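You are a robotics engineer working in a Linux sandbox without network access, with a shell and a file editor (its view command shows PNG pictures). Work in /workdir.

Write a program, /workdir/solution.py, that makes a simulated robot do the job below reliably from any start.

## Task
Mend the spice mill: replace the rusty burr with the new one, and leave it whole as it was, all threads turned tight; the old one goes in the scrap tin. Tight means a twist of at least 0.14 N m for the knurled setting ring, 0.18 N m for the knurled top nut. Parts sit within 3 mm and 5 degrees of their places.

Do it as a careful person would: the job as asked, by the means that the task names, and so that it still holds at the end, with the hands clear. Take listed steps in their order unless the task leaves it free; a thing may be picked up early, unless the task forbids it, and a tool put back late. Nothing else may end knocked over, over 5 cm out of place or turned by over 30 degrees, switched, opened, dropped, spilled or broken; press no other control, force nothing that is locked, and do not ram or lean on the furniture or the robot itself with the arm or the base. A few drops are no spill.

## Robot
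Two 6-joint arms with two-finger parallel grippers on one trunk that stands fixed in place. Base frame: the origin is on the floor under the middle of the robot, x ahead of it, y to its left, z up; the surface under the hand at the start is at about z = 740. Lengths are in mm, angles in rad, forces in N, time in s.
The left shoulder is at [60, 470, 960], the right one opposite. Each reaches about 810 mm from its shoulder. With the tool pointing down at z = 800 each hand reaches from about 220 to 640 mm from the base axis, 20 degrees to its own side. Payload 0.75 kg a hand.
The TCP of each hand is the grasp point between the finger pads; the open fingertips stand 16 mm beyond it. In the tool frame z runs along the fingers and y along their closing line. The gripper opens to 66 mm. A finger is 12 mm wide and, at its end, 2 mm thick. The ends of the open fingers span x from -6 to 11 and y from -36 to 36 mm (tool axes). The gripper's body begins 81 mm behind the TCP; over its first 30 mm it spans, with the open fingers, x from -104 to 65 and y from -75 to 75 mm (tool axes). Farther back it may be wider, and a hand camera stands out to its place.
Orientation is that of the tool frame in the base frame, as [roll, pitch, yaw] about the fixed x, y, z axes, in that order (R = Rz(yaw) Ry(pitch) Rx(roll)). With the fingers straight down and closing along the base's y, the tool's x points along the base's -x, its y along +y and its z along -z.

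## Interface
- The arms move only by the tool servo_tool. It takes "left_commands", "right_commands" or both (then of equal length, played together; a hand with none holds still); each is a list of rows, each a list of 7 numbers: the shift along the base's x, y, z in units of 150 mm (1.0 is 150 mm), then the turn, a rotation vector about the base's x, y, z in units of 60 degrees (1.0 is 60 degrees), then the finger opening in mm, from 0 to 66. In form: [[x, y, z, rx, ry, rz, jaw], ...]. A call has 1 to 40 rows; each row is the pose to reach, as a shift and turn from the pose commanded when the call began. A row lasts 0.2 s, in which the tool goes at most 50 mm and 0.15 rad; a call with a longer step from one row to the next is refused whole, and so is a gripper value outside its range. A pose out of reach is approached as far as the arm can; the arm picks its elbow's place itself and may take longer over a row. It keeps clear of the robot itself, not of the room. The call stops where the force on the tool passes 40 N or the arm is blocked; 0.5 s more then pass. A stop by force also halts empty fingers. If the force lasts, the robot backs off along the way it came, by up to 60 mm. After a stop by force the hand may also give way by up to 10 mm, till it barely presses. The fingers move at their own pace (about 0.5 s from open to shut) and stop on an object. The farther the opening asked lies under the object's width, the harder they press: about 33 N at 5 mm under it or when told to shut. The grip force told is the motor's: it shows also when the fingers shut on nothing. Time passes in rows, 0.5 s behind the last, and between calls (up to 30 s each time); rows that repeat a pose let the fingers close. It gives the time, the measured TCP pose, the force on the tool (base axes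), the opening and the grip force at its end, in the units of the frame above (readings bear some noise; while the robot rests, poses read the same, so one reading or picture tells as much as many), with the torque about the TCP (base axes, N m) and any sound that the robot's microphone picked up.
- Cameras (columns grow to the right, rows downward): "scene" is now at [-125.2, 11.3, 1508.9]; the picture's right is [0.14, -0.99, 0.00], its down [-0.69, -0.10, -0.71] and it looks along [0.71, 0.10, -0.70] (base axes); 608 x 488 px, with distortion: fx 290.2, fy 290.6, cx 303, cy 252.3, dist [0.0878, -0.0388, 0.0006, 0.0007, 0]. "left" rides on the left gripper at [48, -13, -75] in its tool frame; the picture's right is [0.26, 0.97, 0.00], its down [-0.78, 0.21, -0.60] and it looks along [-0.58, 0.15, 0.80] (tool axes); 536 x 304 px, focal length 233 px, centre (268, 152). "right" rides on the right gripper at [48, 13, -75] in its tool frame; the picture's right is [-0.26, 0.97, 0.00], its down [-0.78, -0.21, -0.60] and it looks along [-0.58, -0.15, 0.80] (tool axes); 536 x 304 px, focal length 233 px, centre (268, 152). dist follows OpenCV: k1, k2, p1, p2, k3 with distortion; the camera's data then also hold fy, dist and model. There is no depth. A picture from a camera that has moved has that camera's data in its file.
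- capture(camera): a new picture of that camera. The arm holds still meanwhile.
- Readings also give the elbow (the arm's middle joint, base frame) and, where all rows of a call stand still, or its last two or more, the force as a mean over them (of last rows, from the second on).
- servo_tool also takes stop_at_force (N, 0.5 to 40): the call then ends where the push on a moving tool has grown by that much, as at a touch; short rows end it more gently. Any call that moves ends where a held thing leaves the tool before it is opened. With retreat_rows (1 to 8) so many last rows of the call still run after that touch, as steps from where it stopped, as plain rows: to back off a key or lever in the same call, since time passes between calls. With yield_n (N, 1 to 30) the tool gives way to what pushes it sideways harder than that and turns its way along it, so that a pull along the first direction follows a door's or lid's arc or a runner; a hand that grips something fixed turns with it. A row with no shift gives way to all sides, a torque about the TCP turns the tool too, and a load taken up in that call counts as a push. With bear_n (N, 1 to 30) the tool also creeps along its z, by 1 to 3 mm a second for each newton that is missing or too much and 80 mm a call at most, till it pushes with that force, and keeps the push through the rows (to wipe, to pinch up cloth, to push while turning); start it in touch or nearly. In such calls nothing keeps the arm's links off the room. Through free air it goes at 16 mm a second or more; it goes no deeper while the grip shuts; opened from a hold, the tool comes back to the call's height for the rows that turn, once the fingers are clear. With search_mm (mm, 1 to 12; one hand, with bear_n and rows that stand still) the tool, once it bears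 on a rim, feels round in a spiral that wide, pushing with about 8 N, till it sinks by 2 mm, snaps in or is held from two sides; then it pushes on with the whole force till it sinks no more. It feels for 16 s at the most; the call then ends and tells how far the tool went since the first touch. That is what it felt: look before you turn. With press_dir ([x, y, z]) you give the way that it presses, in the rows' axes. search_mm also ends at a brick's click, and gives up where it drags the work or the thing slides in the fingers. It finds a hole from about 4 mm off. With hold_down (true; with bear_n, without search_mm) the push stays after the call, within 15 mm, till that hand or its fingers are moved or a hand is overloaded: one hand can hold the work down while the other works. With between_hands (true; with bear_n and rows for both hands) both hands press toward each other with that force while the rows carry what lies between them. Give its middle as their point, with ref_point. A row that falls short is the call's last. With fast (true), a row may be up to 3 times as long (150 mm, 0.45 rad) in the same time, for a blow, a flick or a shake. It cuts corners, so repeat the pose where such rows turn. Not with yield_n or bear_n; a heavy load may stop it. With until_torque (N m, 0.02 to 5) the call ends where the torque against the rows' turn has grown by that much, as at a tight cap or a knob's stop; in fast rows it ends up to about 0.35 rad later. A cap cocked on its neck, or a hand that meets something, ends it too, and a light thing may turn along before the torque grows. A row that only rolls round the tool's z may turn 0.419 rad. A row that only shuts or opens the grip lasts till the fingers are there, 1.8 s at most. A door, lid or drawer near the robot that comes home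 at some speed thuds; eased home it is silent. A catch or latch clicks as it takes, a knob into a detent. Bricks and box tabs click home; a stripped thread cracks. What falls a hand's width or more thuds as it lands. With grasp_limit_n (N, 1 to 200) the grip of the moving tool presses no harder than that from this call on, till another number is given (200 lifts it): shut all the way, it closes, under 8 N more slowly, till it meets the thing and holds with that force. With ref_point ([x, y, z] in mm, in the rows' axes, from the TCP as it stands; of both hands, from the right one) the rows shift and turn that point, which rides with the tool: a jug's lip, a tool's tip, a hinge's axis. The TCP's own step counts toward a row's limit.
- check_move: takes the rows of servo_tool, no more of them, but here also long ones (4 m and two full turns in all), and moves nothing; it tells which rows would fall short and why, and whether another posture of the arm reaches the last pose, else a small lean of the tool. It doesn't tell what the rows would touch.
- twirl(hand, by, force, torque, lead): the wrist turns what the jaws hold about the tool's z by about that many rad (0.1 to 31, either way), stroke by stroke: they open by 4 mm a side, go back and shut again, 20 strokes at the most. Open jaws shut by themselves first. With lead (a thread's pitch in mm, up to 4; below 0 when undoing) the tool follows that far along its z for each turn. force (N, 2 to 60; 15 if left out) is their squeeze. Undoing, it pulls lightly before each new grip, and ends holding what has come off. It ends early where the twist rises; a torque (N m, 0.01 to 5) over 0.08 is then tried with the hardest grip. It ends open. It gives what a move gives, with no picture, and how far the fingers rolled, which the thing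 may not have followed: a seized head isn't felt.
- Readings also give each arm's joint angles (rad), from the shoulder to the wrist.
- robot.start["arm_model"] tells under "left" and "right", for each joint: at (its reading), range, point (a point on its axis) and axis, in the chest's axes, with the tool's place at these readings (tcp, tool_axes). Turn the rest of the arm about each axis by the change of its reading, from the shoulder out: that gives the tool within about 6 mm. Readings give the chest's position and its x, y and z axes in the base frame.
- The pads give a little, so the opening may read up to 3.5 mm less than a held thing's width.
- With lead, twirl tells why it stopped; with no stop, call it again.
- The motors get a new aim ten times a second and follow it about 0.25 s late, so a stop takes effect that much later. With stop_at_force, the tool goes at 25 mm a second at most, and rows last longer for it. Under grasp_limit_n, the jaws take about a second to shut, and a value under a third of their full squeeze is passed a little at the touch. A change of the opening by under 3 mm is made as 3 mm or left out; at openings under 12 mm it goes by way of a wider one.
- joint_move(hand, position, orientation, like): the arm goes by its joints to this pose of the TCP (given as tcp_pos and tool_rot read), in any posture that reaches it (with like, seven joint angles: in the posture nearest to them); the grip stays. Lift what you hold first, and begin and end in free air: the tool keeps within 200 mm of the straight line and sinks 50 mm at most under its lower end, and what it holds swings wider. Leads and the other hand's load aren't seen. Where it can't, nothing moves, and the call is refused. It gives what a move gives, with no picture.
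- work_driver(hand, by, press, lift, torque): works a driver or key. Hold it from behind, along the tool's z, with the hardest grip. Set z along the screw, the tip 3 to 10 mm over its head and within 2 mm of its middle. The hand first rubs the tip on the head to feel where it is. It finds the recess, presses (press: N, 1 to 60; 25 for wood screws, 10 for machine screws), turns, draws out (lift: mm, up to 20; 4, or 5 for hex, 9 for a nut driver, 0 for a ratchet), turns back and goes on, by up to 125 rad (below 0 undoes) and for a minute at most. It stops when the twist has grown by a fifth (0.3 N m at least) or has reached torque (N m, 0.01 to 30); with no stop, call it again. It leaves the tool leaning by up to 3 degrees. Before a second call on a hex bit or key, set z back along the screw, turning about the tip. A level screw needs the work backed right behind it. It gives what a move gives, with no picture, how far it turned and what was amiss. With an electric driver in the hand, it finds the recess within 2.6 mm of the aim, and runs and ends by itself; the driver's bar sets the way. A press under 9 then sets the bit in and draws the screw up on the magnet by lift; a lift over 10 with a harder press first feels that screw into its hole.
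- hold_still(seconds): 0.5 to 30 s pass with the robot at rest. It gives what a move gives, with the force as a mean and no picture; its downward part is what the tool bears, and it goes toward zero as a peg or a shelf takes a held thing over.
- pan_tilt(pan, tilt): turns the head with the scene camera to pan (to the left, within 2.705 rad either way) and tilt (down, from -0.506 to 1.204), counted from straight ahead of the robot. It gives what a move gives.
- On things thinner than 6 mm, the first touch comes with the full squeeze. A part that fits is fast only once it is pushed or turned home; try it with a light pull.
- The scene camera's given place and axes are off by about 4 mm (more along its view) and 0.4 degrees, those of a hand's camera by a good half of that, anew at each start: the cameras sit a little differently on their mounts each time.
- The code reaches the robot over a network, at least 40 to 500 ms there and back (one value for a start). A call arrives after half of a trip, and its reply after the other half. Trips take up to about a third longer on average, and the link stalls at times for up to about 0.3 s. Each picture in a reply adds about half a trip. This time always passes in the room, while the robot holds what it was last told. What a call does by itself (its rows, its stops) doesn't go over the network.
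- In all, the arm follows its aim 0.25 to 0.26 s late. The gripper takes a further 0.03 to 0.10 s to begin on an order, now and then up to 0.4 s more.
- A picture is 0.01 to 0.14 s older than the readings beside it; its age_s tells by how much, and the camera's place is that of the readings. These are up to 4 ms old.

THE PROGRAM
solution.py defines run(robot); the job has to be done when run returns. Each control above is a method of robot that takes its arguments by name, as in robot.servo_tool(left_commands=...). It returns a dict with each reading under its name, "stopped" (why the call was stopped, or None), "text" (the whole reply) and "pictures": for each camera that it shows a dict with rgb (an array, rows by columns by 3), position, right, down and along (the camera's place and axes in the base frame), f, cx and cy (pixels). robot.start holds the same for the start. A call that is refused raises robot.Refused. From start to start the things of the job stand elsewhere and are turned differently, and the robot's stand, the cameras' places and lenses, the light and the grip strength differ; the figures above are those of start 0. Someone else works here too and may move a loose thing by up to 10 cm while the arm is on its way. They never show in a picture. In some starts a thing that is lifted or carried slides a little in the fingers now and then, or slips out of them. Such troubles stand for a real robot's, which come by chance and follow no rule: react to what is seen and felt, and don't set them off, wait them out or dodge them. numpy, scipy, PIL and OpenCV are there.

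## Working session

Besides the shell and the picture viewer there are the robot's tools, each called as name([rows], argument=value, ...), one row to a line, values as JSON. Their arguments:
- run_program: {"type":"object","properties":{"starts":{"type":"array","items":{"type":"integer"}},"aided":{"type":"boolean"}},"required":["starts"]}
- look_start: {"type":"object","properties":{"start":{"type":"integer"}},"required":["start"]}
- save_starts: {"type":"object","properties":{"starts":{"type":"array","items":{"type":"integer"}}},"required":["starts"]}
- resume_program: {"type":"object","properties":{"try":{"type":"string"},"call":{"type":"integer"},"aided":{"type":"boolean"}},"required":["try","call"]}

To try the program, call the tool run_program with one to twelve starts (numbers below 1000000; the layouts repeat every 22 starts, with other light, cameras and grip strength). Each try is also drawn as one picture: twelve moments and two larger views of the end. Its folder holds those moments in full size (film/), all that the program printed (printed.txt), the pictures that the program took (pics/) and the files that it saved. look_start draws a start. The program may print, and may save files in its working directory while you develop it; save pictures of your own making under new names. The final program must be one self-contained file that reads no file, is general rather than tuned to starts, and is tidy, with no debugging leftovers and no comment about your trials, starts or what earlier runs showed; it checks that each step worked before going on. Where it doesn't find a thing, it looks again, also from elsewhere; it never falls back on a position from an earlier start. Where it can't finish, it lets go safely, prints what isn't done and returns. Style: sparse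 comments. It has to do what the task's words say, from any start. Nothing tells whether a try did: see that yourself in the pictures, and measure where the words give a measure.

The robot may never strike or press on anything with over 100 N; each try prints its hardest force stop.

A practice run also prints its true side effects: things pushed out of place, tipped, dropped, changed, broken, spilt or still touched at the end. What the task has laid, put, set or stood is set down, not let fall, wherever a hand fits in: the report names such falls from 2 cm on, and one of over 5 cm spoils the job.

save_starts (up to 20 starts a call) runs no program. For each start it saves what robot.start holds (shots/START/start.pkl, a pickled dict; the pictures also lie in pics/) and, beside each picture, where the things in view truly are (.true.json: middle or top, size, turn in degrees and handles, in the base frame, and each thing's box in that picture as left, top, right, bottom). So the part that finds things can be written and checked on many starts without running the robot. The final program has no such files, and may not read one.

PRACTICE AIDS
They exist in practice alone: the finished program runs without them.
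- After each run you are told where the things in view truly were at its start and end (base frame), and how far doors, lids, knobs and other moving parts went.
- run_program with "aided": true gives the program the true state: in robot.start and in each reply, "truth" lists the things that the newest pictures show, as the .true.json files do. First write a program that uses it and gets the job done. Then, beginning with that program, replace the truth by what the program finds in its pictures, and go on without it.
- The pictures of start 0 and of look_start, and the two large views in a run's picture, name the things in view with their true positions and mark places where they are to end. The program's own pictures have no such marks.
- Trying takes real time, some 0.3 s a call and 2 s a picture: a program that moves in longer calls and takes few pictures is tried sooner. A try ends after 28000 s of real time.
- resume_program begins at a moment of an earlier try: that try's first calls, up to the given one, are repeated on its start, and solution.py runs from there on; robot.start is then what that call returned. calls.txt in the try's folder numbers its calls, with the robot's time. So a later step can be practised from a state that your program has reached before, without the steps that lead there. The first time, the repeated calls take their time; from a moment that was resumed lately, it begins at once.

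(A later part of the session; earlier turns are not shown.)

View /workdir/tmp/m.png

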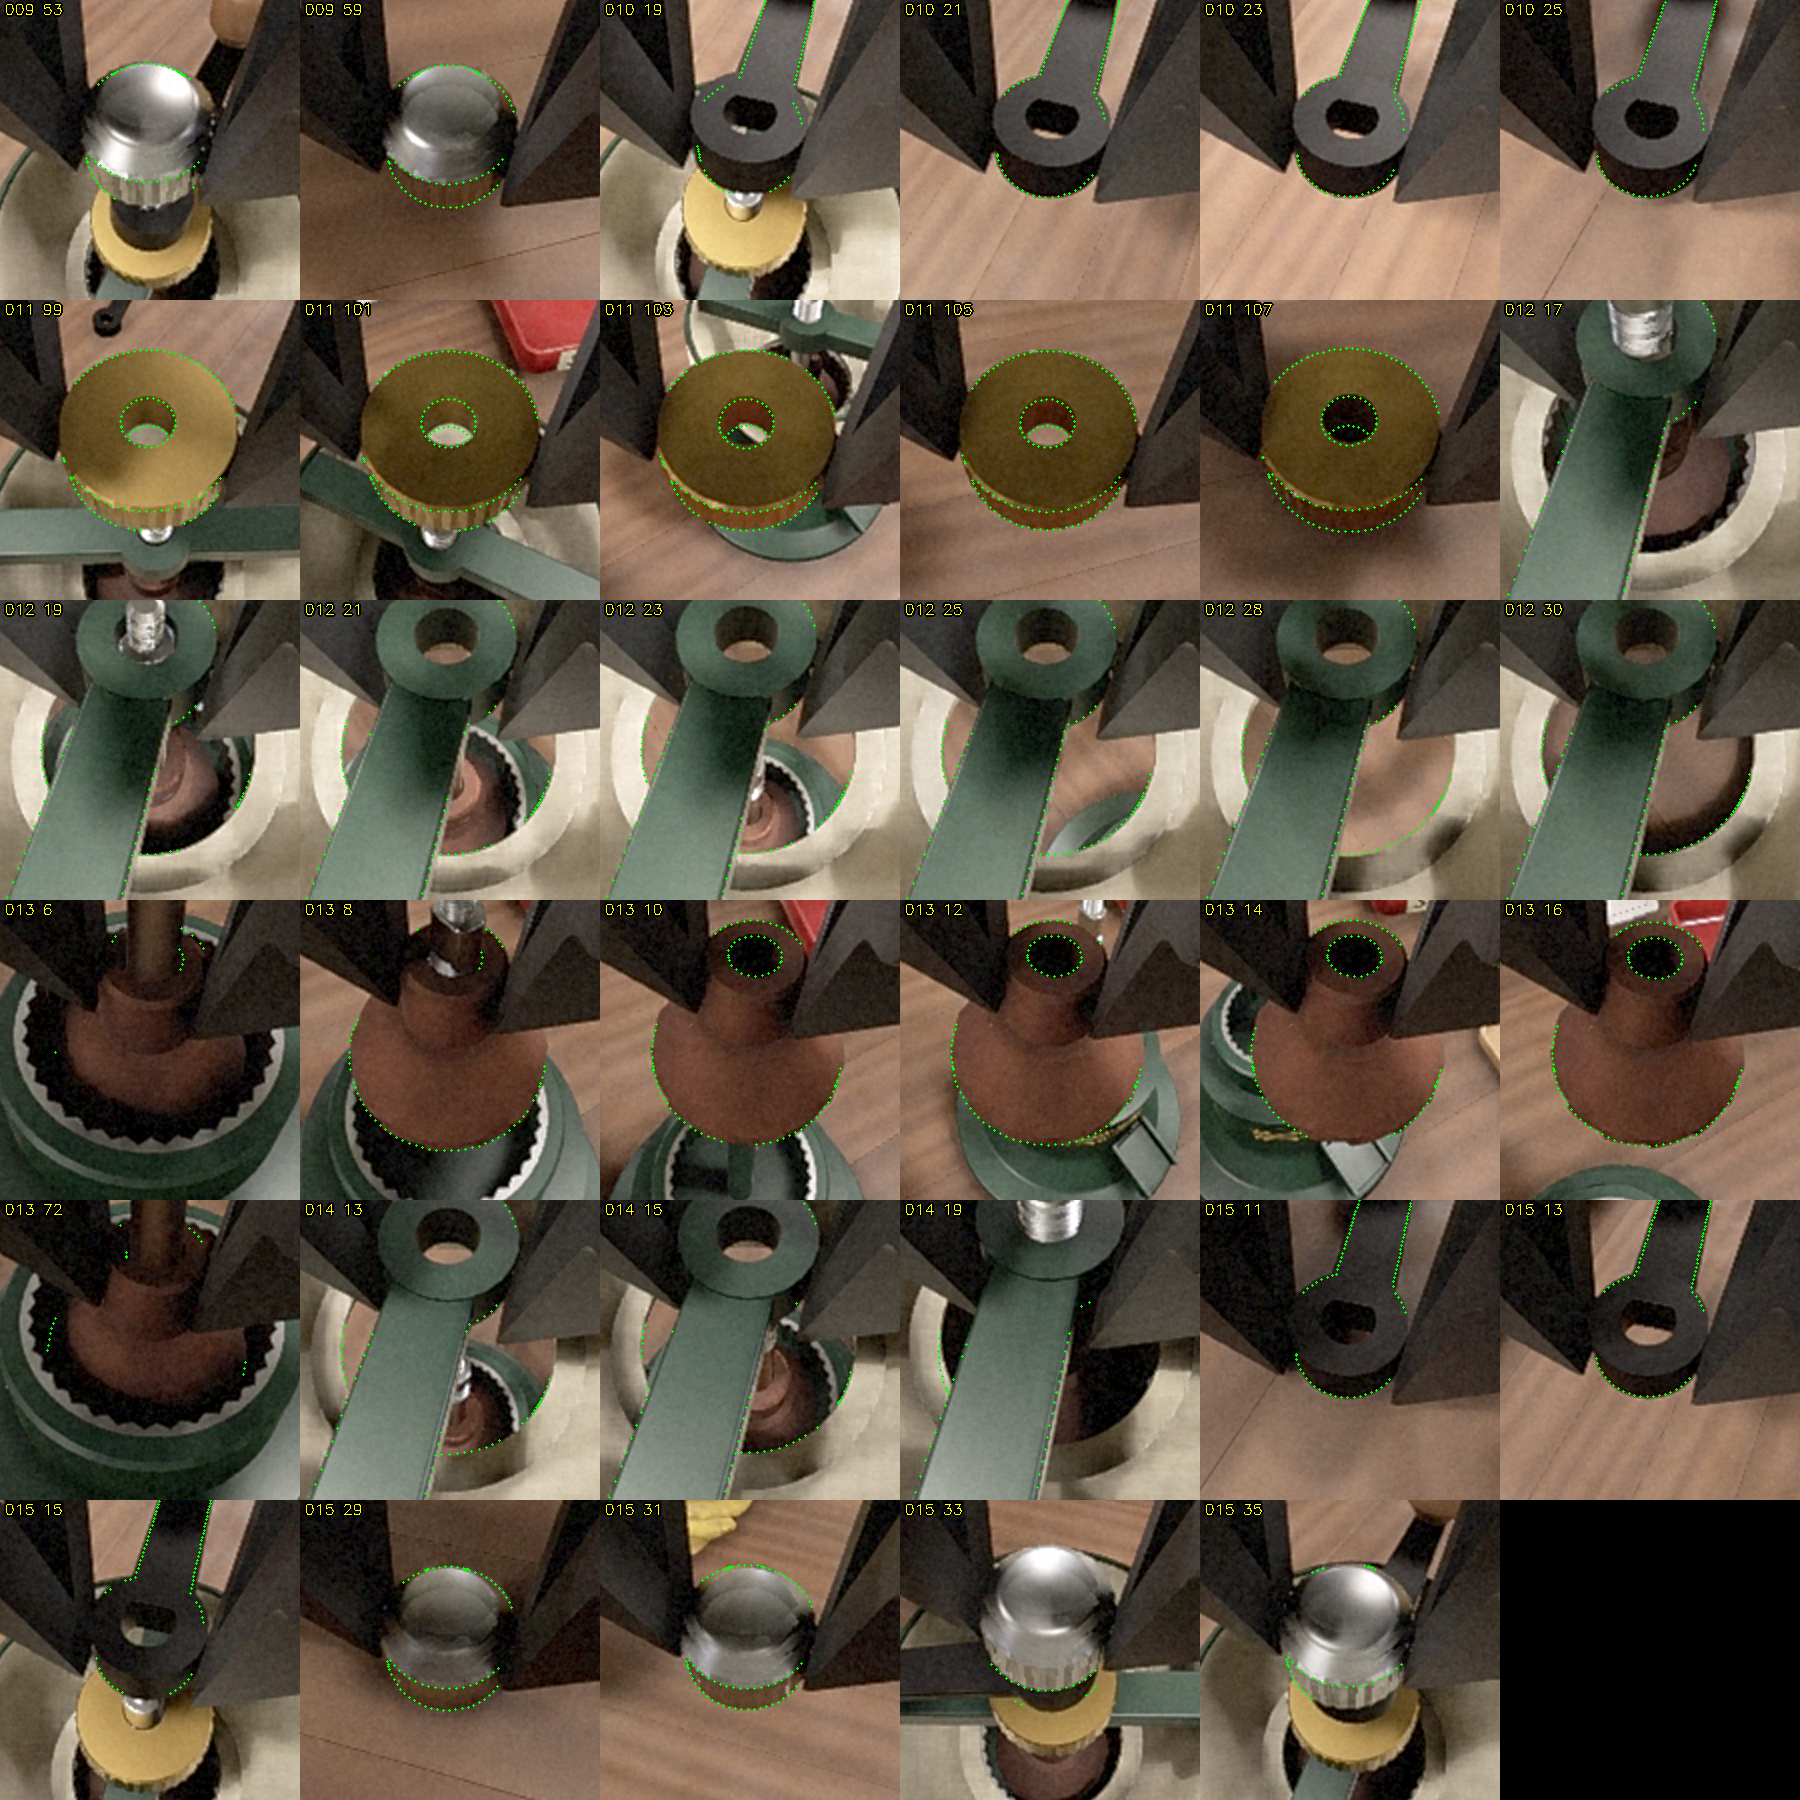

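```bash
cd /workdir/src; wc -l *.py; cat geometry.py vision.py
```

```text
    6 _t1.py
   25 _t2.py
   10 _t3.py
   58 _t4.py
   14 _t5.py
   19 _t6.py
   11 _v.py
  311 arm.py
  156 bench.py
   28 devkit.py
   91 geometry.py
  265 job.py
   12 test_scene.py
   89 things.py
  223 vision.py
 1318 total
"""Mends the spice mill: the left arm strips and rebuilds it, the right arm brings and removes the burrs."""
from dataclasses import dataclass

import cv2
import numpy as np
from numpy.linalg import inv, norm
from scipy.linalg import block_diag

TABLE = 740


class Trouble(Exception):
    """A step did not work."""


class Slipped(Trouble):
    """The held thing left the fingers."""


def rot(v):
    return cv2.Rodrigues(np.asarray(v, float))[0]


def rotvec(R):
    s = np.array([R[2, 1] - R[1, 2], R[0, 2] - R[2, 0], R[1, 0] - R[0, 1]]) / 2
    angle = np.arctan2(norm(s), (np.trace(R) - 1) / 2)
    if angle > 3:
        return cv2.Rodrigues(R)[0].ravel()
    return s * (angle / norm(s) if angle > 1e-9 else 1)


def pose(p=(0, 0, 0), R=None):
    T = np.eye(4)
    T[:3, 3] = p
    if R is not None:
        T[:3, :3] = R
    return T


def framed(position, axes):
    u, _, v = np.linalg.svd(np.transpose(axes))
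    return pose(position, u @ v)


def upright(x, y, z, yaw=0.0):
    return pose((x, y, z), rot((0, 0, yaw)))


def moved(T, dx=0.0, dy=0.0, dz=0.0):
    return pose(T[:3, 3] + (dx, dy, dz), T[:3, :3])


def turned(T, v, about):
    return pose(about) @ pose(R=rot(v)) @ pose(-np.asarray(about)) @ T


def twist(v):
    return pose(v[:3], rot(v[3:]))


def untwist(T):
    return np.r_[T[:3, 3], rotvec(T[:3, :3])]


def gap(T, goal):
    return np.r_[goal[:3, 3] - T[:3, 3], rotvec(goal[:3, :3] @ T[:3, :3].T)]


def apply(T, X):
    return np.asarray(X) @ T[:3, :3].T + T[:3, 3]


def unit(v):
    return v / np.maximum(norm(v, axis=-1, keepdims=True), 1e-9)


def wrap(angle, period=2 * np.pi):
    return (angle + period / 2) % period - period / 2


def yaw_of(T):
    return np.arctan2(T[1, 0], T[0, 0])


def tilt_of(T):
    return np.arccos(np.clip(T[2, 2], -1, 1))


def jacobian(f, x, step=1e-4):
    base = f(x)
    return np.transpose([f(x + step * e) - base for e in np.eye(len(x))]) / step
from geometry import *


def tone(rgb):
    """Log brightness and two log colour ratios, whose steps hardly depend on the light."""
    f = np.log(np.asarray(rgb, np.float32) + 20)
    return f @ np.float32([[.3, 2.5, 0], [.5, -2.5, 1.5], [.2, 0, -1.5]])


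WOOD, GREEN, CREAM, BRASS, STEEL, BLACK, RUST, TAN, RED, UNKNOWN = range(10)
TONES = tone([(115, 78, 58), (36, 54, 43), (165, 155, 135), (130, 100, 40), (150, 148, 143),
              (16, 15, 15), (68, 36, 28), (185, 155, 105), (160, 35, 32), (0, 0, 0)]) * (0.85, 0.5, 0.55)


class Shape:
    """Turned profiles, as x offset and points (r, z, material from there on), and boxes."""

    def __init__(self, profiles=(), boxes=()):
        bands = [(*a[:2], *b[:2], x, a[2]) for x, points in profiles for a, b in zip(points, points[1:])]
        self.bands = np.array(bands, float).reshape(-1, 6)
        self.boxes = np.array(boxes, float).reshape(-1, 7)

    def cast(self, eye, rays):
        depths, materials = [], []
        with np.errstate(all='ignore'):
            r0, z0, r1, z1, x, m = self.bands.T[:, :, None]
            dr, dz, ox, oy = r1 - r0, z1 - z0, eye[0] - x, eye[1]
            u, v, w = rays.T
            k0, k1 = r0 * dz + dr * (eye[2] - z0), dr * w
            a = dz ** 2 * (u * u + v * v) - k1 ** 2
            b = dz ** 2 * (ox * u + oy * v) - k0 * k1
            c = dz ** 2 * (ox * ox + oy * oy) - k0 ** 2
            root = np.sqrt(np.where(dz == 0, 0, b * b - a * c))
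            for t in ((-b - root) / a, (-b + root) / a):
                r, z = np.hypot(ox + t * u, oy + t * v) - r0, eye[2] + t * w - z0
                along, off = r * dr + z * dz, r * dz - z * dr
                hit = (along >= 0) & (along <= dr ** 2 + dz ** 2) & (abs(off) < 1e-3) & (t > 0)
                depths.append(np.where(hit, t, np.inf))
                materials.append(m[:, 0])
            lo = (self.boxes[:, None, 0:6:2] - eye) / rays
            hi = (self.boxes[:, None, 1:6:2] - eye) / rays
            near, far = np.minimum(lo, hi).max(2), np.maximum(lo, hi).min(2)
            depths.append(np.where((near < far) & (near > 0), near, np.inf))
            materials.append(self.boxes[:, 6])
        depths = np.vstack(depths)
        return depths.min(0), np.concatenate(materials)[depths.argmin(0)].astype(int)

    def edges(self, eye, step):
        """Points and tangents of all creases, and of the silhouette as seen from eye."""
        points, tangents = [], []

        def line(a, b):
            n = int(norm(b - a) / step + 0.6)
            points.append(a + (np.arange(n)[:, None] + 0.5) / max(n, 1) * (b - a))
            tangents.append(np.tile(unit(b - a), (n, 1)))

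        for r, z, x in sorted({(r, z, b[4]) for b in self.bands for r, z in (b[:2], b[2:4]) if r > 0}):
            t = np.linspace(0, 2 * np.pi, int(2 * np.pi * r / step) + 4, endpoint=False)
            points.append(np.c_[x + r * np.cos(t), r * np.sin(t), z + 0 * t])
            tangents.append(np.c_[-np.sin(t), np.cos(t), 0 * t])
        for r0, z0, r1, z1, x, _ in self.bands[self.bands[:, 1] != self.bands[:, 3]]:
            c = (r0 + (r1 - r0) * (eye[2] - z0) / (z1 - z0)) / max(np.hypot(eye[0] - x, eye[1]), 1e-6)
            if abs(c) < 1:
                for t in np.arctan2(eye[1], eye[0] - x) + np.arccos(c) * np.array([-1, 1]):
                    line(*(np.array([x + r * np.cos(t), r * np.sin(t), z]) for r, z in ((r0, z0), (r1, z1))))
        for box in self.boxes:
            corners = np.array([(x, y, z) for x in box[0:2] for y in box[2:4] for z in box[4:6]])
            for i, bit in np.ndindex(8, 3):
                if not i >> bit & 1:
                    line(corners[i], corners[i | 1 << bit])
        return np.vstack(points), np.vstack(tangents)


def placed(model, T):
    """A model is a list of shapes with their poses."""
    return [(shape, T @ at) for shape, at in model]


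class Picture:
    def __init__(self, data):
        self.rgb, self.f, self.centre = data['rgb'], data['f'], np.array([data['cx'], data['cy']])
        self.size = np.array(self.rgb.shape[1::-1])
        self.camera = framed(data['position'], [data['right'], data['down'], data['along']])
        self.hidden = np.zeros(self.rgb.shape[:2], np.uint8)
        if 'dist' in data:
            lens, ideal = (np.array([[self.f, 0, data['cx']], [0, fy, data['cy']], [0, 0, 1]])
                           for fy in (data.get('fy', self.f), self.f))
            self.rgb = cv2.undistort(self.rgb, lens, np.array(data['dist']), None, ideal)
        self.tones = tone(cv2.GaussianBlur(self.rgb.astype(np.float32), (0, 0), 0.7))

    def project(self, X):
        return X[..., :2] / np.maximum(X[..., 2:], 1) * self.f + self.centre

    def rays(self, uv):
        return unit(np.c_[(uv - self.centre) / self.f, np.ones(len(uv))])

    def sample(self, uv):
        return cv2.remap(self.tones, np.float32(uv), None, cv2.INTER_LINEAR, borderMode=cv2.BORDER_REPLICATE)

    def clear(self, uv):
        ij = np.clip(np.round(uv), 0, self.size - 1).astype(int)
        return np.all((uv > 2) & (uv < self.size - 3), -1) & (self.hidden[ij[..., 1], ij[..., 0]] == 0)


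def cast(things, rays, behind):
    depth, material = np.full(len(rays), np.inf), np.full(len(rays), behind)
    for shape, T in things:
        d, m = shape.cast(inv(T)[:3, 3], rays @ T[:3, :3])
        material = np.where(d < depth, m, material)
        depth = np.minimum(d, depth)
    return depth, material


def outline(pic, model, T, others, behind, spacing=3, masked=True):
    """Visible points of the model (at T in the camera's frame) where two materials meet in the picture."""
    step = max(1.0, norm(apply(T, model[-1][1][:3, 3])) * spacing / pic.f)
    edges = [(at, *shape.edges(inv(T @ at)[:3, 3], step)) for shape, at in model]
    X = np.vstack([apply(at, points) for at, points, _ in edges])
    ahead = np.vstack([apply(at, points + 0.1 * tangents) for at, points, tangents in edges])
    uv = pic.project(apply(T, X))
    normal = unit(pic.project(apply(T, ahead)) - uv)[:, ::-1] * (1, -1)
    keep = (apply(T, X)[:, 2] > 20) & (pic.clear(uv) if masked else True)
    things = placed(model, T) + list(others)
    X, uv, normal = X[keep], uv[keep], normal[keep]
    (da, a), (db, b) = (cast(things, pic.rays(uv + side * normal), behind) for side in (-0.15, 0.15))
    keep = (a != b) & (a != UNKNOWN) & (b != UNKNOWN) & (np.minimum(da, db) > norm(apply(T, X), axis=1) - 5)
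    X, uv, normal, a, b = X[keep], uv[keep], normal[keep], a[keep], b[keep]
    far_a, far_b = (cast(things, pic.rays(uv + side * normal), behind)[1] for side in (-1.5, 1.5))
    keep = (a == far_a) & (b == far_b) & (norm(TONES[b] - TONES[a], axis=1) > 0.25)
    return X[keep], uv[keep], normal[keep], TONES[b[keep]] - TONES[a[keep]]


def find_edges(pic, uv, normal, contrast, reach):
    """Offsets along the normals to the best steps of the expected kind, and which of them are real."""
    s = np.arange(-reach - 1.5, reach + 2, 0.5)
    probe = uv[:, None] + s[:, None] * normal[:, None]
    profile = np.einsum('nsc,nc->ns', pic.sample(probe), unit(contrast))
    slope = (profile[:, 4:] - profile[:, :-4]) / norm(contrast, axis=1)[:, None]
    s = s[2:-2]
    peak = (slope[:, 1:-1] >= slope[:, :-2]) & (slope[:, 1:-1] > slope[:, 2:]) & pic.clear(probe[:, 3:-3])
    score = np.where(peak, np.minimum(slope[:, 1:-1], 0.6), 0) * np.exp(-0.7 * (s[1:-1] / reach) ** 2)
    i, k = np.arange(len(uv)), score.argmax(1) + 1
    left, top, right = slope[i, k - 1], slope[i, k], slope[i, k + 1]
    shift = s[k] + 0.25 * (right - left) / np.maximum(2 * top - left - right, 1e-6)
    return shift, (score.max(1) > 0) & (top > 0.12)


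def likeness(step, contrast):
    """How well steps of tone match the expected ones, from about -0.3 to 1."""
    size = norm(contrast, axis=-1)
    along = (step * contrast).sum(-1) / size ** 2
    astray = norm(step - along[..., None] * contrast, axis=-1) / size
    return np.clip(2 * along - astray, -0.3, 1)


@dataclass
class Fit:
    pose: np.ndarray
    info: np.ndarray
    count: int
    share: float
    likeness: float


def refine(pic, model, T, spread, others=(), behind=WOOD, reaches=(6, 4, 3, 2)):
    """Fits the model's pose to the picture's edges; spread is the covariance of a twist of T."""
    x, prior = np.zeros(6), inv(spread)
    for reach in reaches:
        now = T @ twist(x)
        X, uv, normal, contrast = outline(pic, model, now, others, behind)
        if len(X) < 10:
            return None
        shift, real = find_edges(pic, uv, normal, contrast, reach)
        Y = apply(now, X)
        pull = np.c_[normal, -(normal * Y[:, :2]).sum(1) / Y[:, 2]] * pic.f / Y[:, 2:] @ now[:3, :3]
        J, step = np.c_[pull, np.cross(X, pull)], np.zeros(6)
        for scale in (reach, reach / 2, reach / 3, reach / 4):
            weight = real / (1 + ((shift - J @ step) / max(scale, 0.8)) ** 2) ** 2
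            info = J.T @ (weight[:, None] * J)
            step = np.linalg.solve(info + prior, J.T @ (weight * shift) - prior @ x)
        x = untwist(twist(x) @ twist(step))
    sides = pic.sample(uv[:, None] + ((J @ step)[:, None] + (-1.5, 1.5))[..., None] * normal[:, None])
    share = np.mean(real & (abs(shift - J @ step) < 1.2))
    return Fit(T @ twist(x), info, len(X), share, likeness(sides[:, 1] - sides[:, 0], contrast).mean())


def scan(pic, model, T, radius, yaws=(0,), others=(), behind=WOOD):
    """The best few poses of the model within radius of T, shifted and turned on the table (base frame)."""
    view = inv(pic.camera)
    distance = norm(T[:3, 3] - pic.camera[:3, 3])
    step, tile = 2.2 * distance / pic.f, min(0.4 * distance, 2 * radius)
    count = int(np.ceil(2 * radius / tile - 0.01))
    centres, inner = (np.arange(count) - (count - 1) / 2) * tile, np.arange(-tile / 2, tile / 2 + step / 2, step)
    shifts = np.array([(dx, dy, 0) for dx in inner for dy in inner])
    found = []
    for cx, cy, yaw in ((cx, cy, yaw) for cx in centres for cy in centres for yaw in yaws):
        centre = turned(moved(T, cx, cy), (0, 0, yaw), T[:3, 3] + (cx, cy, 0))
        X, _, normal, contrast = outline(pic, model, view @ centre, others, behind, masked=False)
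        if len(X) < 10:
            continue
        some = np.linspace(0, len(X) - 1, min(len(X), 150)).astype(int)
        uv = pic.project(apply(view, apply(centre, X[some]) + shifts[:, None]))
        scores = likeness(pic.sample(uv + 1.8 * normal[some]) - pic.sample(uv - 1.8 * normal[some]), contrast[some])
        clear = pic.clear(uv)
        scores = (scores * clear).sum(1) / (clear.sum(1) + 0.25 * len(some))
        found.append((scores.max(), moved(centre, *shifts[scores.argmax()])))
    return [T for _, T in sorted(found, key=lambda entry: -entry[0])[:3]]


def best_fit(pic, model, T, spread, radius, yaws, others=(), reaches=(6, 4, 3, 2)):
    fits = [refine(pic, model, inv(pic.camera) @ start, spread, others, reaches=reaches)
            for start in scan(pic, model, T, radius, yaws, others)]
    return max(filter(None, fits), key=lambda fit: fit.likeness, default=None)


def bare_table(pic, cell=5):
    """Points of the table in front of the robot, and how far each is from anything that is not bare wood."""
    x, y = np.meshgrid(np.arange(270, 800, cell), np.arange(-400, 700, cell))
    points = np.dstack([x, y, TABLE + 0 * x]).astype(float)
    uv = pic.project(apply(inv(pic.camera), points))
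    odd = (pic.sample(uv) - np.median(pic.sample(uv), (0, 1))) * (0.35, 1, 1)
    bare = cv2.medianBlur(np.uint8((norm(odd, axis=-1) < 0.3) & pic.clear(uv)), 3)
    return points.reshape(-1, 3), cell * cv2.distanceTransform(bare, cv2.DIST_L2, 5).ravel()
```

```bash
cd /workdir/src; cat things.py arm.py
```

```text
from vision import *

# Heights of the spindle's shoulder and tip above the table, and of the tray's and the tin's floor.
SHOULDER, TIP, FLOOR = 161, 172, 4


def lathe(*points):
    return 0, points


def tray_shape(length, width, height, material):
    x, y = length / 2, width / 2
    walls = [(-x, x, -y, y, 0, 4), (-x, 3 - x, -y, y, 0, height), (x - 3, x, -y, y, 0, height),
             (-x, x, -y, 3 - y, 0, height), (-x, x, y - 3, y, 0, height)]
    return Shape(boxes=[(*wall, material) for wall in walls])


def burr_shape(face, side):
    return Shape([lathe((0, 0, side), (23, 0, side), (23, 3, face), (18.9, 12, face), (12.5, 20, face), (10.1, 20, side),
                        (10.1, 34, face), (5.4, 34, BLACK), (5.4, 0, BLACK))])


def ring_shape(side, bore):
    return Shape([lathe((5.4, 0, side), (17.7, 0, side), (17.7, 12, BRASS), (5.4, 12, bore), (5.4, 0, bore))])


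def nut_shape(side):
    return Shape([lathe((0, 0, side), (13, 0, side), (13, 11.9, STEEL), (10, 16.5, STEEL), (6.5, 18, STEEL),
                        (0, 18.5, STEEL))])


def crank_shape(material, low=0):
    knob = (-80, ((6, low + 4, UNKNOWN), (12, low + 12, UNKNOWN), (12, 31, UNKNOWN), (0, 34, UNKNOWN)))
    return Shape([lathe((0, 0, material), (10.8, 0, material), (10.8, 10.8, material), (6, 10.8, UNKNOWN),
                        (0, 10.8, UNKNOWN)), knob], [(-87, -8, -6.3, 6.3, low, 3.8, material)])


def body_shape():
    return Shape([lathe((66, 0, GREEN), (66, 5.9, GREEN), (57, 12, GREEN), (43, 22, GREEN), (37, 36, GREEN),
                        (37, 58, GREEN), (42.2, 65, GREEN), (42.2, 68.3, GREEN), (32.2, 73, GREEN), (32.2, 87.2, GREEN),
                        (31.2, 88.3, GREEN), (27.5, 88.3, STEEL), (24.7, 88.3, BLACK), (24.7, 70, BLACK),
                        (5, 70, UNKNOWN), (5, SHOULDER, UNKNOWN), (3, SHOULDER, UNKNOWN), (3, TIP, UNKNOWN),
                        (0, TIP, UNKNOWN))], [(-13, 13, -70, -36, 14, 34, UNKNOWN)])


def hopper_shape():
    bowl = lathe((33, 7, CREAM), (33, 0, CREAM), (37.7, 0, CREAM), (39.8, 16, CREAM), (46.3, 28, CREAM),
                 (50.5, 38, CREAM), (51.3, 53.2, GREEN), (52, 54.5, GREEN), (51, 56, GREEN), (49.5, 54.4, CREAM),
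                 (45, 36, CREAM), (33, 16, CREAM), (26.6, 9.6, CREAM), (26.6, 7, CREAM), (33, 7, CREAM))
    boss = lathe((0, 43, GREEN), (11.7, 43, GREEN), (11.7, 56, GREEN), (6, 56, UNKNOWN), (0, 56, UNKNOWN))
    return Shape([bowl, boss], [(9, 49, -6.4, 6.4, 44, 55, GREEN), (-49, -9, -6.4, 6.4, 44, 55, GREEN)])


@dataclass(eq=False)
class Thing:
    name: str
    shape: Shape
    height: float
    radius: float
    period: float = 0       # the turn after which it looks the same; 0 if it is round
    middle: float = 0       # x of its middle, from its axis
    fitted: Shape = None    # its looks on the mill, where bright metal mirrors other things
    seat: float = 0         # height of its foot on the mill
    bore: float = 0         # height of its bore's mouth above its foot
    grip: float = 0         # height of the TCP above its foot
    width: float = 0        # between the fingers
    berth: float = 0        # room that the hand needs between it and the rest of the mill
    lean: float = 0
    pitch: float = 0
    thread: float = 0
    torque: float = 0


def burr(name, shape):
    return Thing(name, shape, 34, 23, seat=70, grip=39, width=19.5, berth=150, lean=0.2)


MILL = Thing('mill', body_shape(), 183, 66, 2 * np.pi)
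TRAY = Thing('tray', tray_shape(100, 100, 12, TAN), 34, 70, np.pi / 2)
TIN = Thing('scrap tin', tray_shape(120, 110, 30, RED), 34, 80, np.pi)
OLD_BURR, NEW_BURR = burr('rusty burr', burr_shape(RUST, RUST)), burr('new burr', burr_shape(STEEL, STEEL))
HOPPER = Thing('hopper', hopper_shape(), 56, 52, np.pi, seat=82, bore=43, grip=50, width=23.4, berth=160)
RING = Thing('setting ring', ring_shape(RUST, BLACK), 12, 18, fitted=ring_shape(BRASS, UNKNOWN), seat=138, grip=19,
             width=34.7, berth=180, pitch=1.5, thread=5, torque=0.14)
CRANK = Thing('crank', crank_shape(BLACK), 34, 52, 2 * np.pi, middle=-40, seat=150, grip=19, width=22, berth=180)
NUT = Thing('top nut', nut_shape(RUST), 18.5, 13, fitted=nut_shape(STEEL), seat=161, grip=18.5, width=24.6, berth=210,
            pitch=1, thread=6.3, torque=0.18)
HANDOVER = Thing('spot for handing over', Shape(), 0, 23)
DROOPING_CRANK = crank_shape(UNKNOWN, low=-16)
from things import *

DOWN = np.diag([-1.0, 1, -1])
OPEN, FINGERTIP, TRANSIT = 66, 16, TABLE + 202
ROW_UNITS = np.r_[[150] * 3, [np.pi / 3] * 3]
JOINTS = [0, 1, 3, 4, 5, 6]
FINGER = np.array([(10.5, 0, 15.5), (10.5, 2, 15.5), (-2, 0, 16), (25, 60, -42), (23, 18, -33), (-30, 1, -80),
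                   (-30, 60, -80), (22, 1, -60)])

# How far each joint trails its aim: by weight, by sliding friction, and before it breaks loose.
SAG = np.array([0, -0.018, -0.011, 0.001, 0.001, 0])
DRAG = np.array([0.004, 0.0135, 0.009, 0.001, 0.002, 0.006])
STICK = np.array([0.009, 0.020, 0.015, 0.007, 0.008, 0.013])
SAG_GAIN = np.array([0.1, 0.25, 0.2, 0.05, 0.05, 0.05])
TRIMS = [3], [4], [3, 4], [3, 4, 5], [0, 3, 4], [1, 3, 4], [2, 3, 4], [0, 1, 3, 4, 5], [0, 2, 3, 4, 5], list(range(6))

# Unknown errors of the readings: the arm's base, its joints' zeros, the camera's mount, the flex under load.
ERROR_SPREAD = np.r_[[4] * 3, [0.008] * 3, [0.04] * 6, [3] * 3, [0.005] * 3, [0.015] * 2]
ERROR_DRIFT = np.r_[[0.5] * 3, [0.001] * 3, [0.001] * 6, [0.03] * 3, [0.0001] * 3, [0.001] * 2]


class Link:
    """Passes calls to the robot and keeps the arms' readings up to date."""

    def __init__(self, robot):
        self.robot, self.last, self.arms = robot, robot.start, []

    def call(self, name, **arguments):
        try:
            reply = getattr(self.robot, name)(**arguments)
        except self.robot.Refused as refusal:
            raise Trouble(f'the robot refused a call ({refusal})') from refusal
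        if 'left_tcp_pos' in reply:
            self.last = reply
            for arm in self.arms:
                arm.update()
        return reply

    def capture(self, camera):
        return Picture(self.call('capture', camera=camera)['pictures'][camera])


class Arm:
    """One arm: its chain, the errors of its readings, and moves that allow for its soft joints."""

    def __init__(self, link, side):
        self.link, self.side = link, side
        model, chest = link.robot.start['arm_model'][side], np.array(link.last['chest position'])
        self.home, self.limits, self.axes = (np.array(model[key])[JOINTS] for key in ('at', 'range', 'axis'))
        self.points, self.axes = np.array(model['point'])[JOINTS] + chest, unit(self.axes)
        self.end = framed(model['tcp'] + chest, model['tool_axes'])
        self.errors, self.doubt = 0 * ERROR_SPREAD, np.diag(ERROR_SPREAD ** 2)
        self.sag, self.jaw, self.held, self.grip, self.lean = SAG, OPEN, None, None, 0.0
        self.update()
        self.aim = self.aim_for(self.q)
        self.mount = inv(self.read) @ Picture(link.robot.start['pictures'][side]).camera
        link.arms.append(self)

    def reading(self, name):
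        return np.array(self.link.last[f'{self.side}_{name}'])

    def update(self):
        roll, pitch, yaw = self.reading('tool_rot')
        self.read = pose(self.reading('tcp_pos'), rot((0, 0, yaw)) @ rot((0, pitch, 0)) @ rot((roll, 0, 0)))
        self.q = self.solve(self.read, self.reading('joint angles')[JOINTS], stay=3e3)

    def chain(self, q):
        """The nominal tool pose, and each joint's axis and a point on it."""
        T, axes, points = np.eye(4), [], []
        for axis, point, angle in zip(self.axes, self.points, q - self.home):
            axes.append(T[:3, :3] @ axis)
            points.append(apply(T, point))
            R = rot(axis * angle)
            T = T @ pose(point - R @ point, R)
        return T @ self.end, np.array(axes), np.array(points)

    def nominal(self, q):
        return self.chain(q)[0]

    def solve(self, goal, q, stay=0.01):
        scale, start = np.array([1, 1, 1, 200, 200, 200]), q
        for _ in range(30):
            T, axes, points = self.chain(q)
            J = np.c_[np.cross(axes, T[:3, 3] - points), axes] * scale
            step = np.linalg.solve(J @ J.T + (stay + 30) * np.eye(6), J @ (gap(T, goal) * scale) + stay * (start - q))
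            q = q + step * 0.3 / max(abs(step).max(), 0.3)
            q[2] = max(q[2], 0.06)
            if abs(step).max() < 1e-5:
                break
        return q

    def levers(self, q):
        """Level distances of the wrist from the shoulder and the elbow, in half metres."""
        T, _, points = self.chain(q)
        return norm((apply(T, (0, 0, -200)) - points[1:3])[:, :2], axis=1) / 500

    def offsets(self, q, errors):
        return errors[6:12] + np.r_[0, errors[18:] * (self.levers(q) - (1, 0.5)), 0, 0, 0]

    def forward(self, q, errors=None):
        errors = self.errors if errors is None else errors
        return twist(errors[:6]) @ self.nominal(q + self.offsets(q, errors))

    def inverse(self, goal, q):
        for _ in range(2):
            offsets = self.offsets(q, self.errors)
            q = self.solve(inv(twist(self.errors[:6])) @ goal, q + offsets) - offsets
        return q

    @property
    def tool(self):
        return self.forward(self.q)

    @property
    def lens(self):
        return self.mount @ twist(self.errors[12:18])

    def camera(self, q, errors):
        return self.forward(q, errors) @ self.mount @ twist(errors[12:18])

    def bearing(self, point):
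        return np.arctan2(point[1] - self.points[0, 1], point[0] - self.points[0, 0])

    def stance(self, point, lean=0.0, roll=0.0, tip=(0, 0, 0)):
        """Joint angles that put the tool's point tip there, leaning outward as nearly as asked as the arm allows."""
        bearing = self.bearing(point)
        for _ in range(20):
            R = rot((0, 0, bearing)) @ rot((0, -lean, 0)) @ rot((0, 0, roll)) @ DOWN
            goal = pose(point - R @ tip, R)
            q = self.inverse(goal, np.array([bearing * self.axes[0, 2], 0.4, 1.3, 0, 1.4, roll]))
            spare = np.minimum(q - self.limits[:, 0], self.limits[:, 1] - q)
            if norm(gap(self.forward(q), goal)[:3]) > 0.5 or spare.min() < 0.04 or q[2] < 0.25:
                lean += 0.05
            elif q[4] < 0.35:  # a nearly straight wrist makes its other two joints swing
                lean -= 0.05
            else:
                return q
        raise Trouble(f'the {self.side} arm does not reach {np.round(point)}')

    def lean_of(self, q):
        return np.arccos(np.clip(-self.forward(q)[2, 2], -1, 1))

    def raised(self, q, dz):
        return self.inverse(moved(self.forward(q), dz=dz), q)

    def look(self):
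        pic = self.link.capture(self.side)
        pic.q = self.solve(pic.camera @ inv(self.mount), self.q, stay=3e3)
        pic.camera = self.camera(pic.q, self.errors)
        finger = FINGER + (0, self.reading('opening') / 2 + 0.8 * bool(self.held), 0)
        for side in (1, -1):
            corners = np.maximum(apply(inv(self.lens), finger * (1, side, 1)), (-np.inf, -np.inf, 5))
            cv2.fillConvexPoly(pic.hidden, cv2.convexHull(np.int32(np.round(pic.project(corners)))), 1)
        pic.hidden = cv2.dilate(pic.hidden, np.ones((7, 7), np.uint8))
        return pic

    def load(self, q):
        return np.array([1, 0.15 + 0.85 * self.levers(q)[0], 1, 1, 1, 1])

    def aim_for(self, q, way=0):
        return q + (self.sag + way * DRAG) * self.load(q)

    def anchor(self):
        """A joint move on the spot, after which the commanded pose is known exactly."""
        aim = self.aim_for(self.q)
        T = self.nominal(aim)
        angles = np.array([np.arctan2(T[2, 1], T[2, 2]), -np.arcsin(T[2, 0]), yaw_of(T)])
        self.link.call('joint_move', hand=self.side, position=T[:3, 3].tolist(), orientation=angles.tolist(),
                       like=self.reading('joint angles').tolist())
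        self.aim = aim

    def send(self, aims, jaw=None, **options):
        """Sends joint aims as rows and then sets the fingers; tells whether none of the options' stops came."""
        steps = []
        for last, aim in zip([self.aim] + aims, aims):
            way = gap(self.nominal(last), self.nominal(aim))
            parts = int(max(norm(way[:3]) / 44, norm(way[3:]) / (0.14 if np.any(aim[:5] != last[:5]) else 0.39))) + 1
            steps += [(step, self.jaw) for step in np.linspace(last, aim, parts + 1)[1:]]
        if jaw not in (None, self.jaw):
            steps.append((aims[-1], jaw))
        while steps:
            now, steps, origin = steps[:40], steps[40:], self.nominal(self.aim)
            rows = [(gap(origin, self.nominal(aim)) / ROW_UNITS).tolist() + [float(width)] for aim, width in now]
            reply = self.link.call('servo_tool', **{f'{self.side}_commands': rows}, **options)
            (self.aim, self.jaw), stop = now[-1], reply['stopped']
            if stop or 'out of reach' in reply['text']:
                self.anchor()
            if self.held and ('left the tool' in (stop or '') or self.reading('opening') < self.held.width - 7):
                raise Slipped(f'the {self.held.name} left the fingers')
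            if stop and not options:
                raise Trouble(f'the {self.side} arm was stopped ({stop})')
            if stop:
                return False
        return True

    def relax(self, jaw=None):
        """Takes the strain off the joints, then sets the fingers."""
        self.send([self.aim_for(self.q)], jaw)

    def roll(self, angle, step=0.38, **options):
        angles = np.linspace(self.aim[5], angle, int(abs(angle - self.aim[5]) / step) + 2)[1:]
        return self.send([np.r_[self.aim[:5], angle] for angle in angles], **options)

    def go(self, goal, speed=160, jaw=None, free=True):
        """Moves in a straight line, each joint aimed beyond by its sag and its friction."""
        ends = np.array([self.q, goal])
        start, end = (self.forward(np.r_[q[:5], 0]) for q in ends)
        way, spin = gap(start, end), goal[5] - self.q[5]
        count = int(max(norm(way[:3]) / (speed * 0.2), (norm(way[3:]) + abs(spin)) / 0.13)) + 1
        path, aims, plain = [self.q], [], np.r_[self.q[:5], 0]
        for share in np.linspace(0, 1, count + 1)[1:]:
            plain = self.inverse(pose(start[:3, 3] + way[:3] * share, rot(way[3:] * share) @ start[:3, :3]), plain)
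            path.append(plain + np.r_[[0] * 5, ends[0, 5] + spin * share])
            sense = np.clip((path[-1] - path[-2]) / 0.002, -1, 1)
            aims.append(self.aim_for(path[-1], sense))
        self.send(aims, jaw)
        if free:
            ran = (abs(self.q - ends[0]) > 0.015) & (abs(sense) == 1)
            self.sag = self.sag + ran * SAG_GAIN * np.clip(goal - self.q, -0.02, 0.02)

    def overhead(self, q, level):
        """The stance above q in which the fingers and their load stay above the level."""
        x, y, z = self.forward(q)[:3, 3]
        level += self.held.grip if self.held else FINGERTIP
        return q if z > level - 4 else self.stance((x, y, level), self.lean_of(q) - 0.02, np.clip(q[5], -2.9, 2.9))

    def rise(self, level=TRANSIT):
        above = self.overhead(self.q, level)
        if above is not self.q:
            self.go(above)

    def travel(self, goal, level=TRANSIT, jaw=None):
        """Goes up to the level, across, and down to the goal."""
        self.rise(level)
        above = self.overhead(goal, level)
        if abs(above[5] - self.q[5]) > 1.5 and not self.held:
            self.roll(above[5])
        self.go(above, 200, jaw)
        if above is not goal:
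            self.go(goal, 120)

    def settle(self, goal, tip=(0, 0, 0), across=1.0, along=1.5, tries=3):
        """Brings the tool's point tip to its place, moving as few of the sticky big joints as will do."""
        target, scale = self.forward(goal) @ pose(tip), 1 / np.array([across, across, along, 0.015, 0.015, 0.025])

        def miss(q):
            return gap(self.forward(q) @ pose(tip), target) * scale

        for _ in range(tries):
            left = miss(self.q)
            if abs(left).max() < 1:
                break
            J = -jacobian(miss, self.q)
            for joints in TRIMS:
                step = np.zeros(6)
                step[joints] = np.linalg.lstsq(J[:, joints], left, rcond=None)[0]
                if abs(left - J @ step).max() < 0.8:
                    break
            wanted, sense = goal if len(joints) == 6 else self.q + step, np.sign(step)
            aim = self.aim_for(wanted, sense)
            kick = sense * np.maximum((STICK - DRAG) * self.load(self.q) - abs(step), 0)
            self.send([aim + kick, aim, aim])
            self.sag = self.sag + abs(sense) * 0.25 * np.clip(wanted - self.q, -0.008, 0.008)


class Survey:
    """Sights of one thing at rest, from which its place and the errors of the arm's readings are fitted together."""

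    def __init__(self, arm, place, spread):
        self.arm, self.origin, self.sights, self.misfit = arm, place, [], 0
        self.x = self.prior = np.r_[arm.errors, np.zeros(6)]
        self.doubt = block_diag(arm.doubt + np.diag(ERROR_DRIFT ** 2), np.diag(np.square(spread)))
        self.root = np.linalg.cholesky(inv(self.doubt)).T

    @property
    def place(self):
        return self.origin @ twist(self.x[-6:])

    def seen(self, q, x):
        return inv(self.arm.camera(q, x[:-6])) @ self.origin @ twist(x[-6:])

    def expect(self, q):
        """The thing's pose in the camera's frame, and the covariance of its twist."""
        T = self.seen(q, self.x)
        J = jacobian(lambda x: untwist(inv(T) @ self.seen(q, x)), self.x)
        return T, J @ self.doubt @ J.T + self.wobble(T)

    @staticmethod
    def wobble(T):
        shift = block_diag(T[:3, :3].T, T[:3, :3].T)
        shift[:3, 3:] = -T[:3, :3].T @ np.cross(np.eye(3), T[:3, 3])
        return shift @ np.diag(np.r_[[0.5] * 3, [0.0025] * 3] ** 2) @ shift.T + np.diag([0] * 5 + [0.02 ** 2])

    def add(self, q, fit):
        """Takes the sight in, unless it contradicts what is known."""
        weight = np.linalg.cholesky(inv(inv(fit.info + 1e-4 * np.eye(6)) + self.wobble(fit.pose))).T
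        sights, x = self.sights + [(q, inv(fit.pose), weight)], self.x

        def misses(x):
            out = [weight @ untwist(back @ self.seen(q, x)) for q, back, weight in sights]
            return np.concatenate(out + [self.root @ (x - self.prior)])

        for _ in range(3):
            J = jacobian(misses, x)
            x = x - np.linalg.solve(J.T @ J, J.T @ misses(x))
        misfit = np.sum(misses(x) ** 2)
        if misfit > self.misfit + 100:
            return False
        self.sights, self.x, self.doubt, self.misfit = sights, x, inv(J.T @ J), misfit
        self.arm.errors, self.arm.doubt = x[:-6], self.doubt[:-6, :-6]
        return True
```

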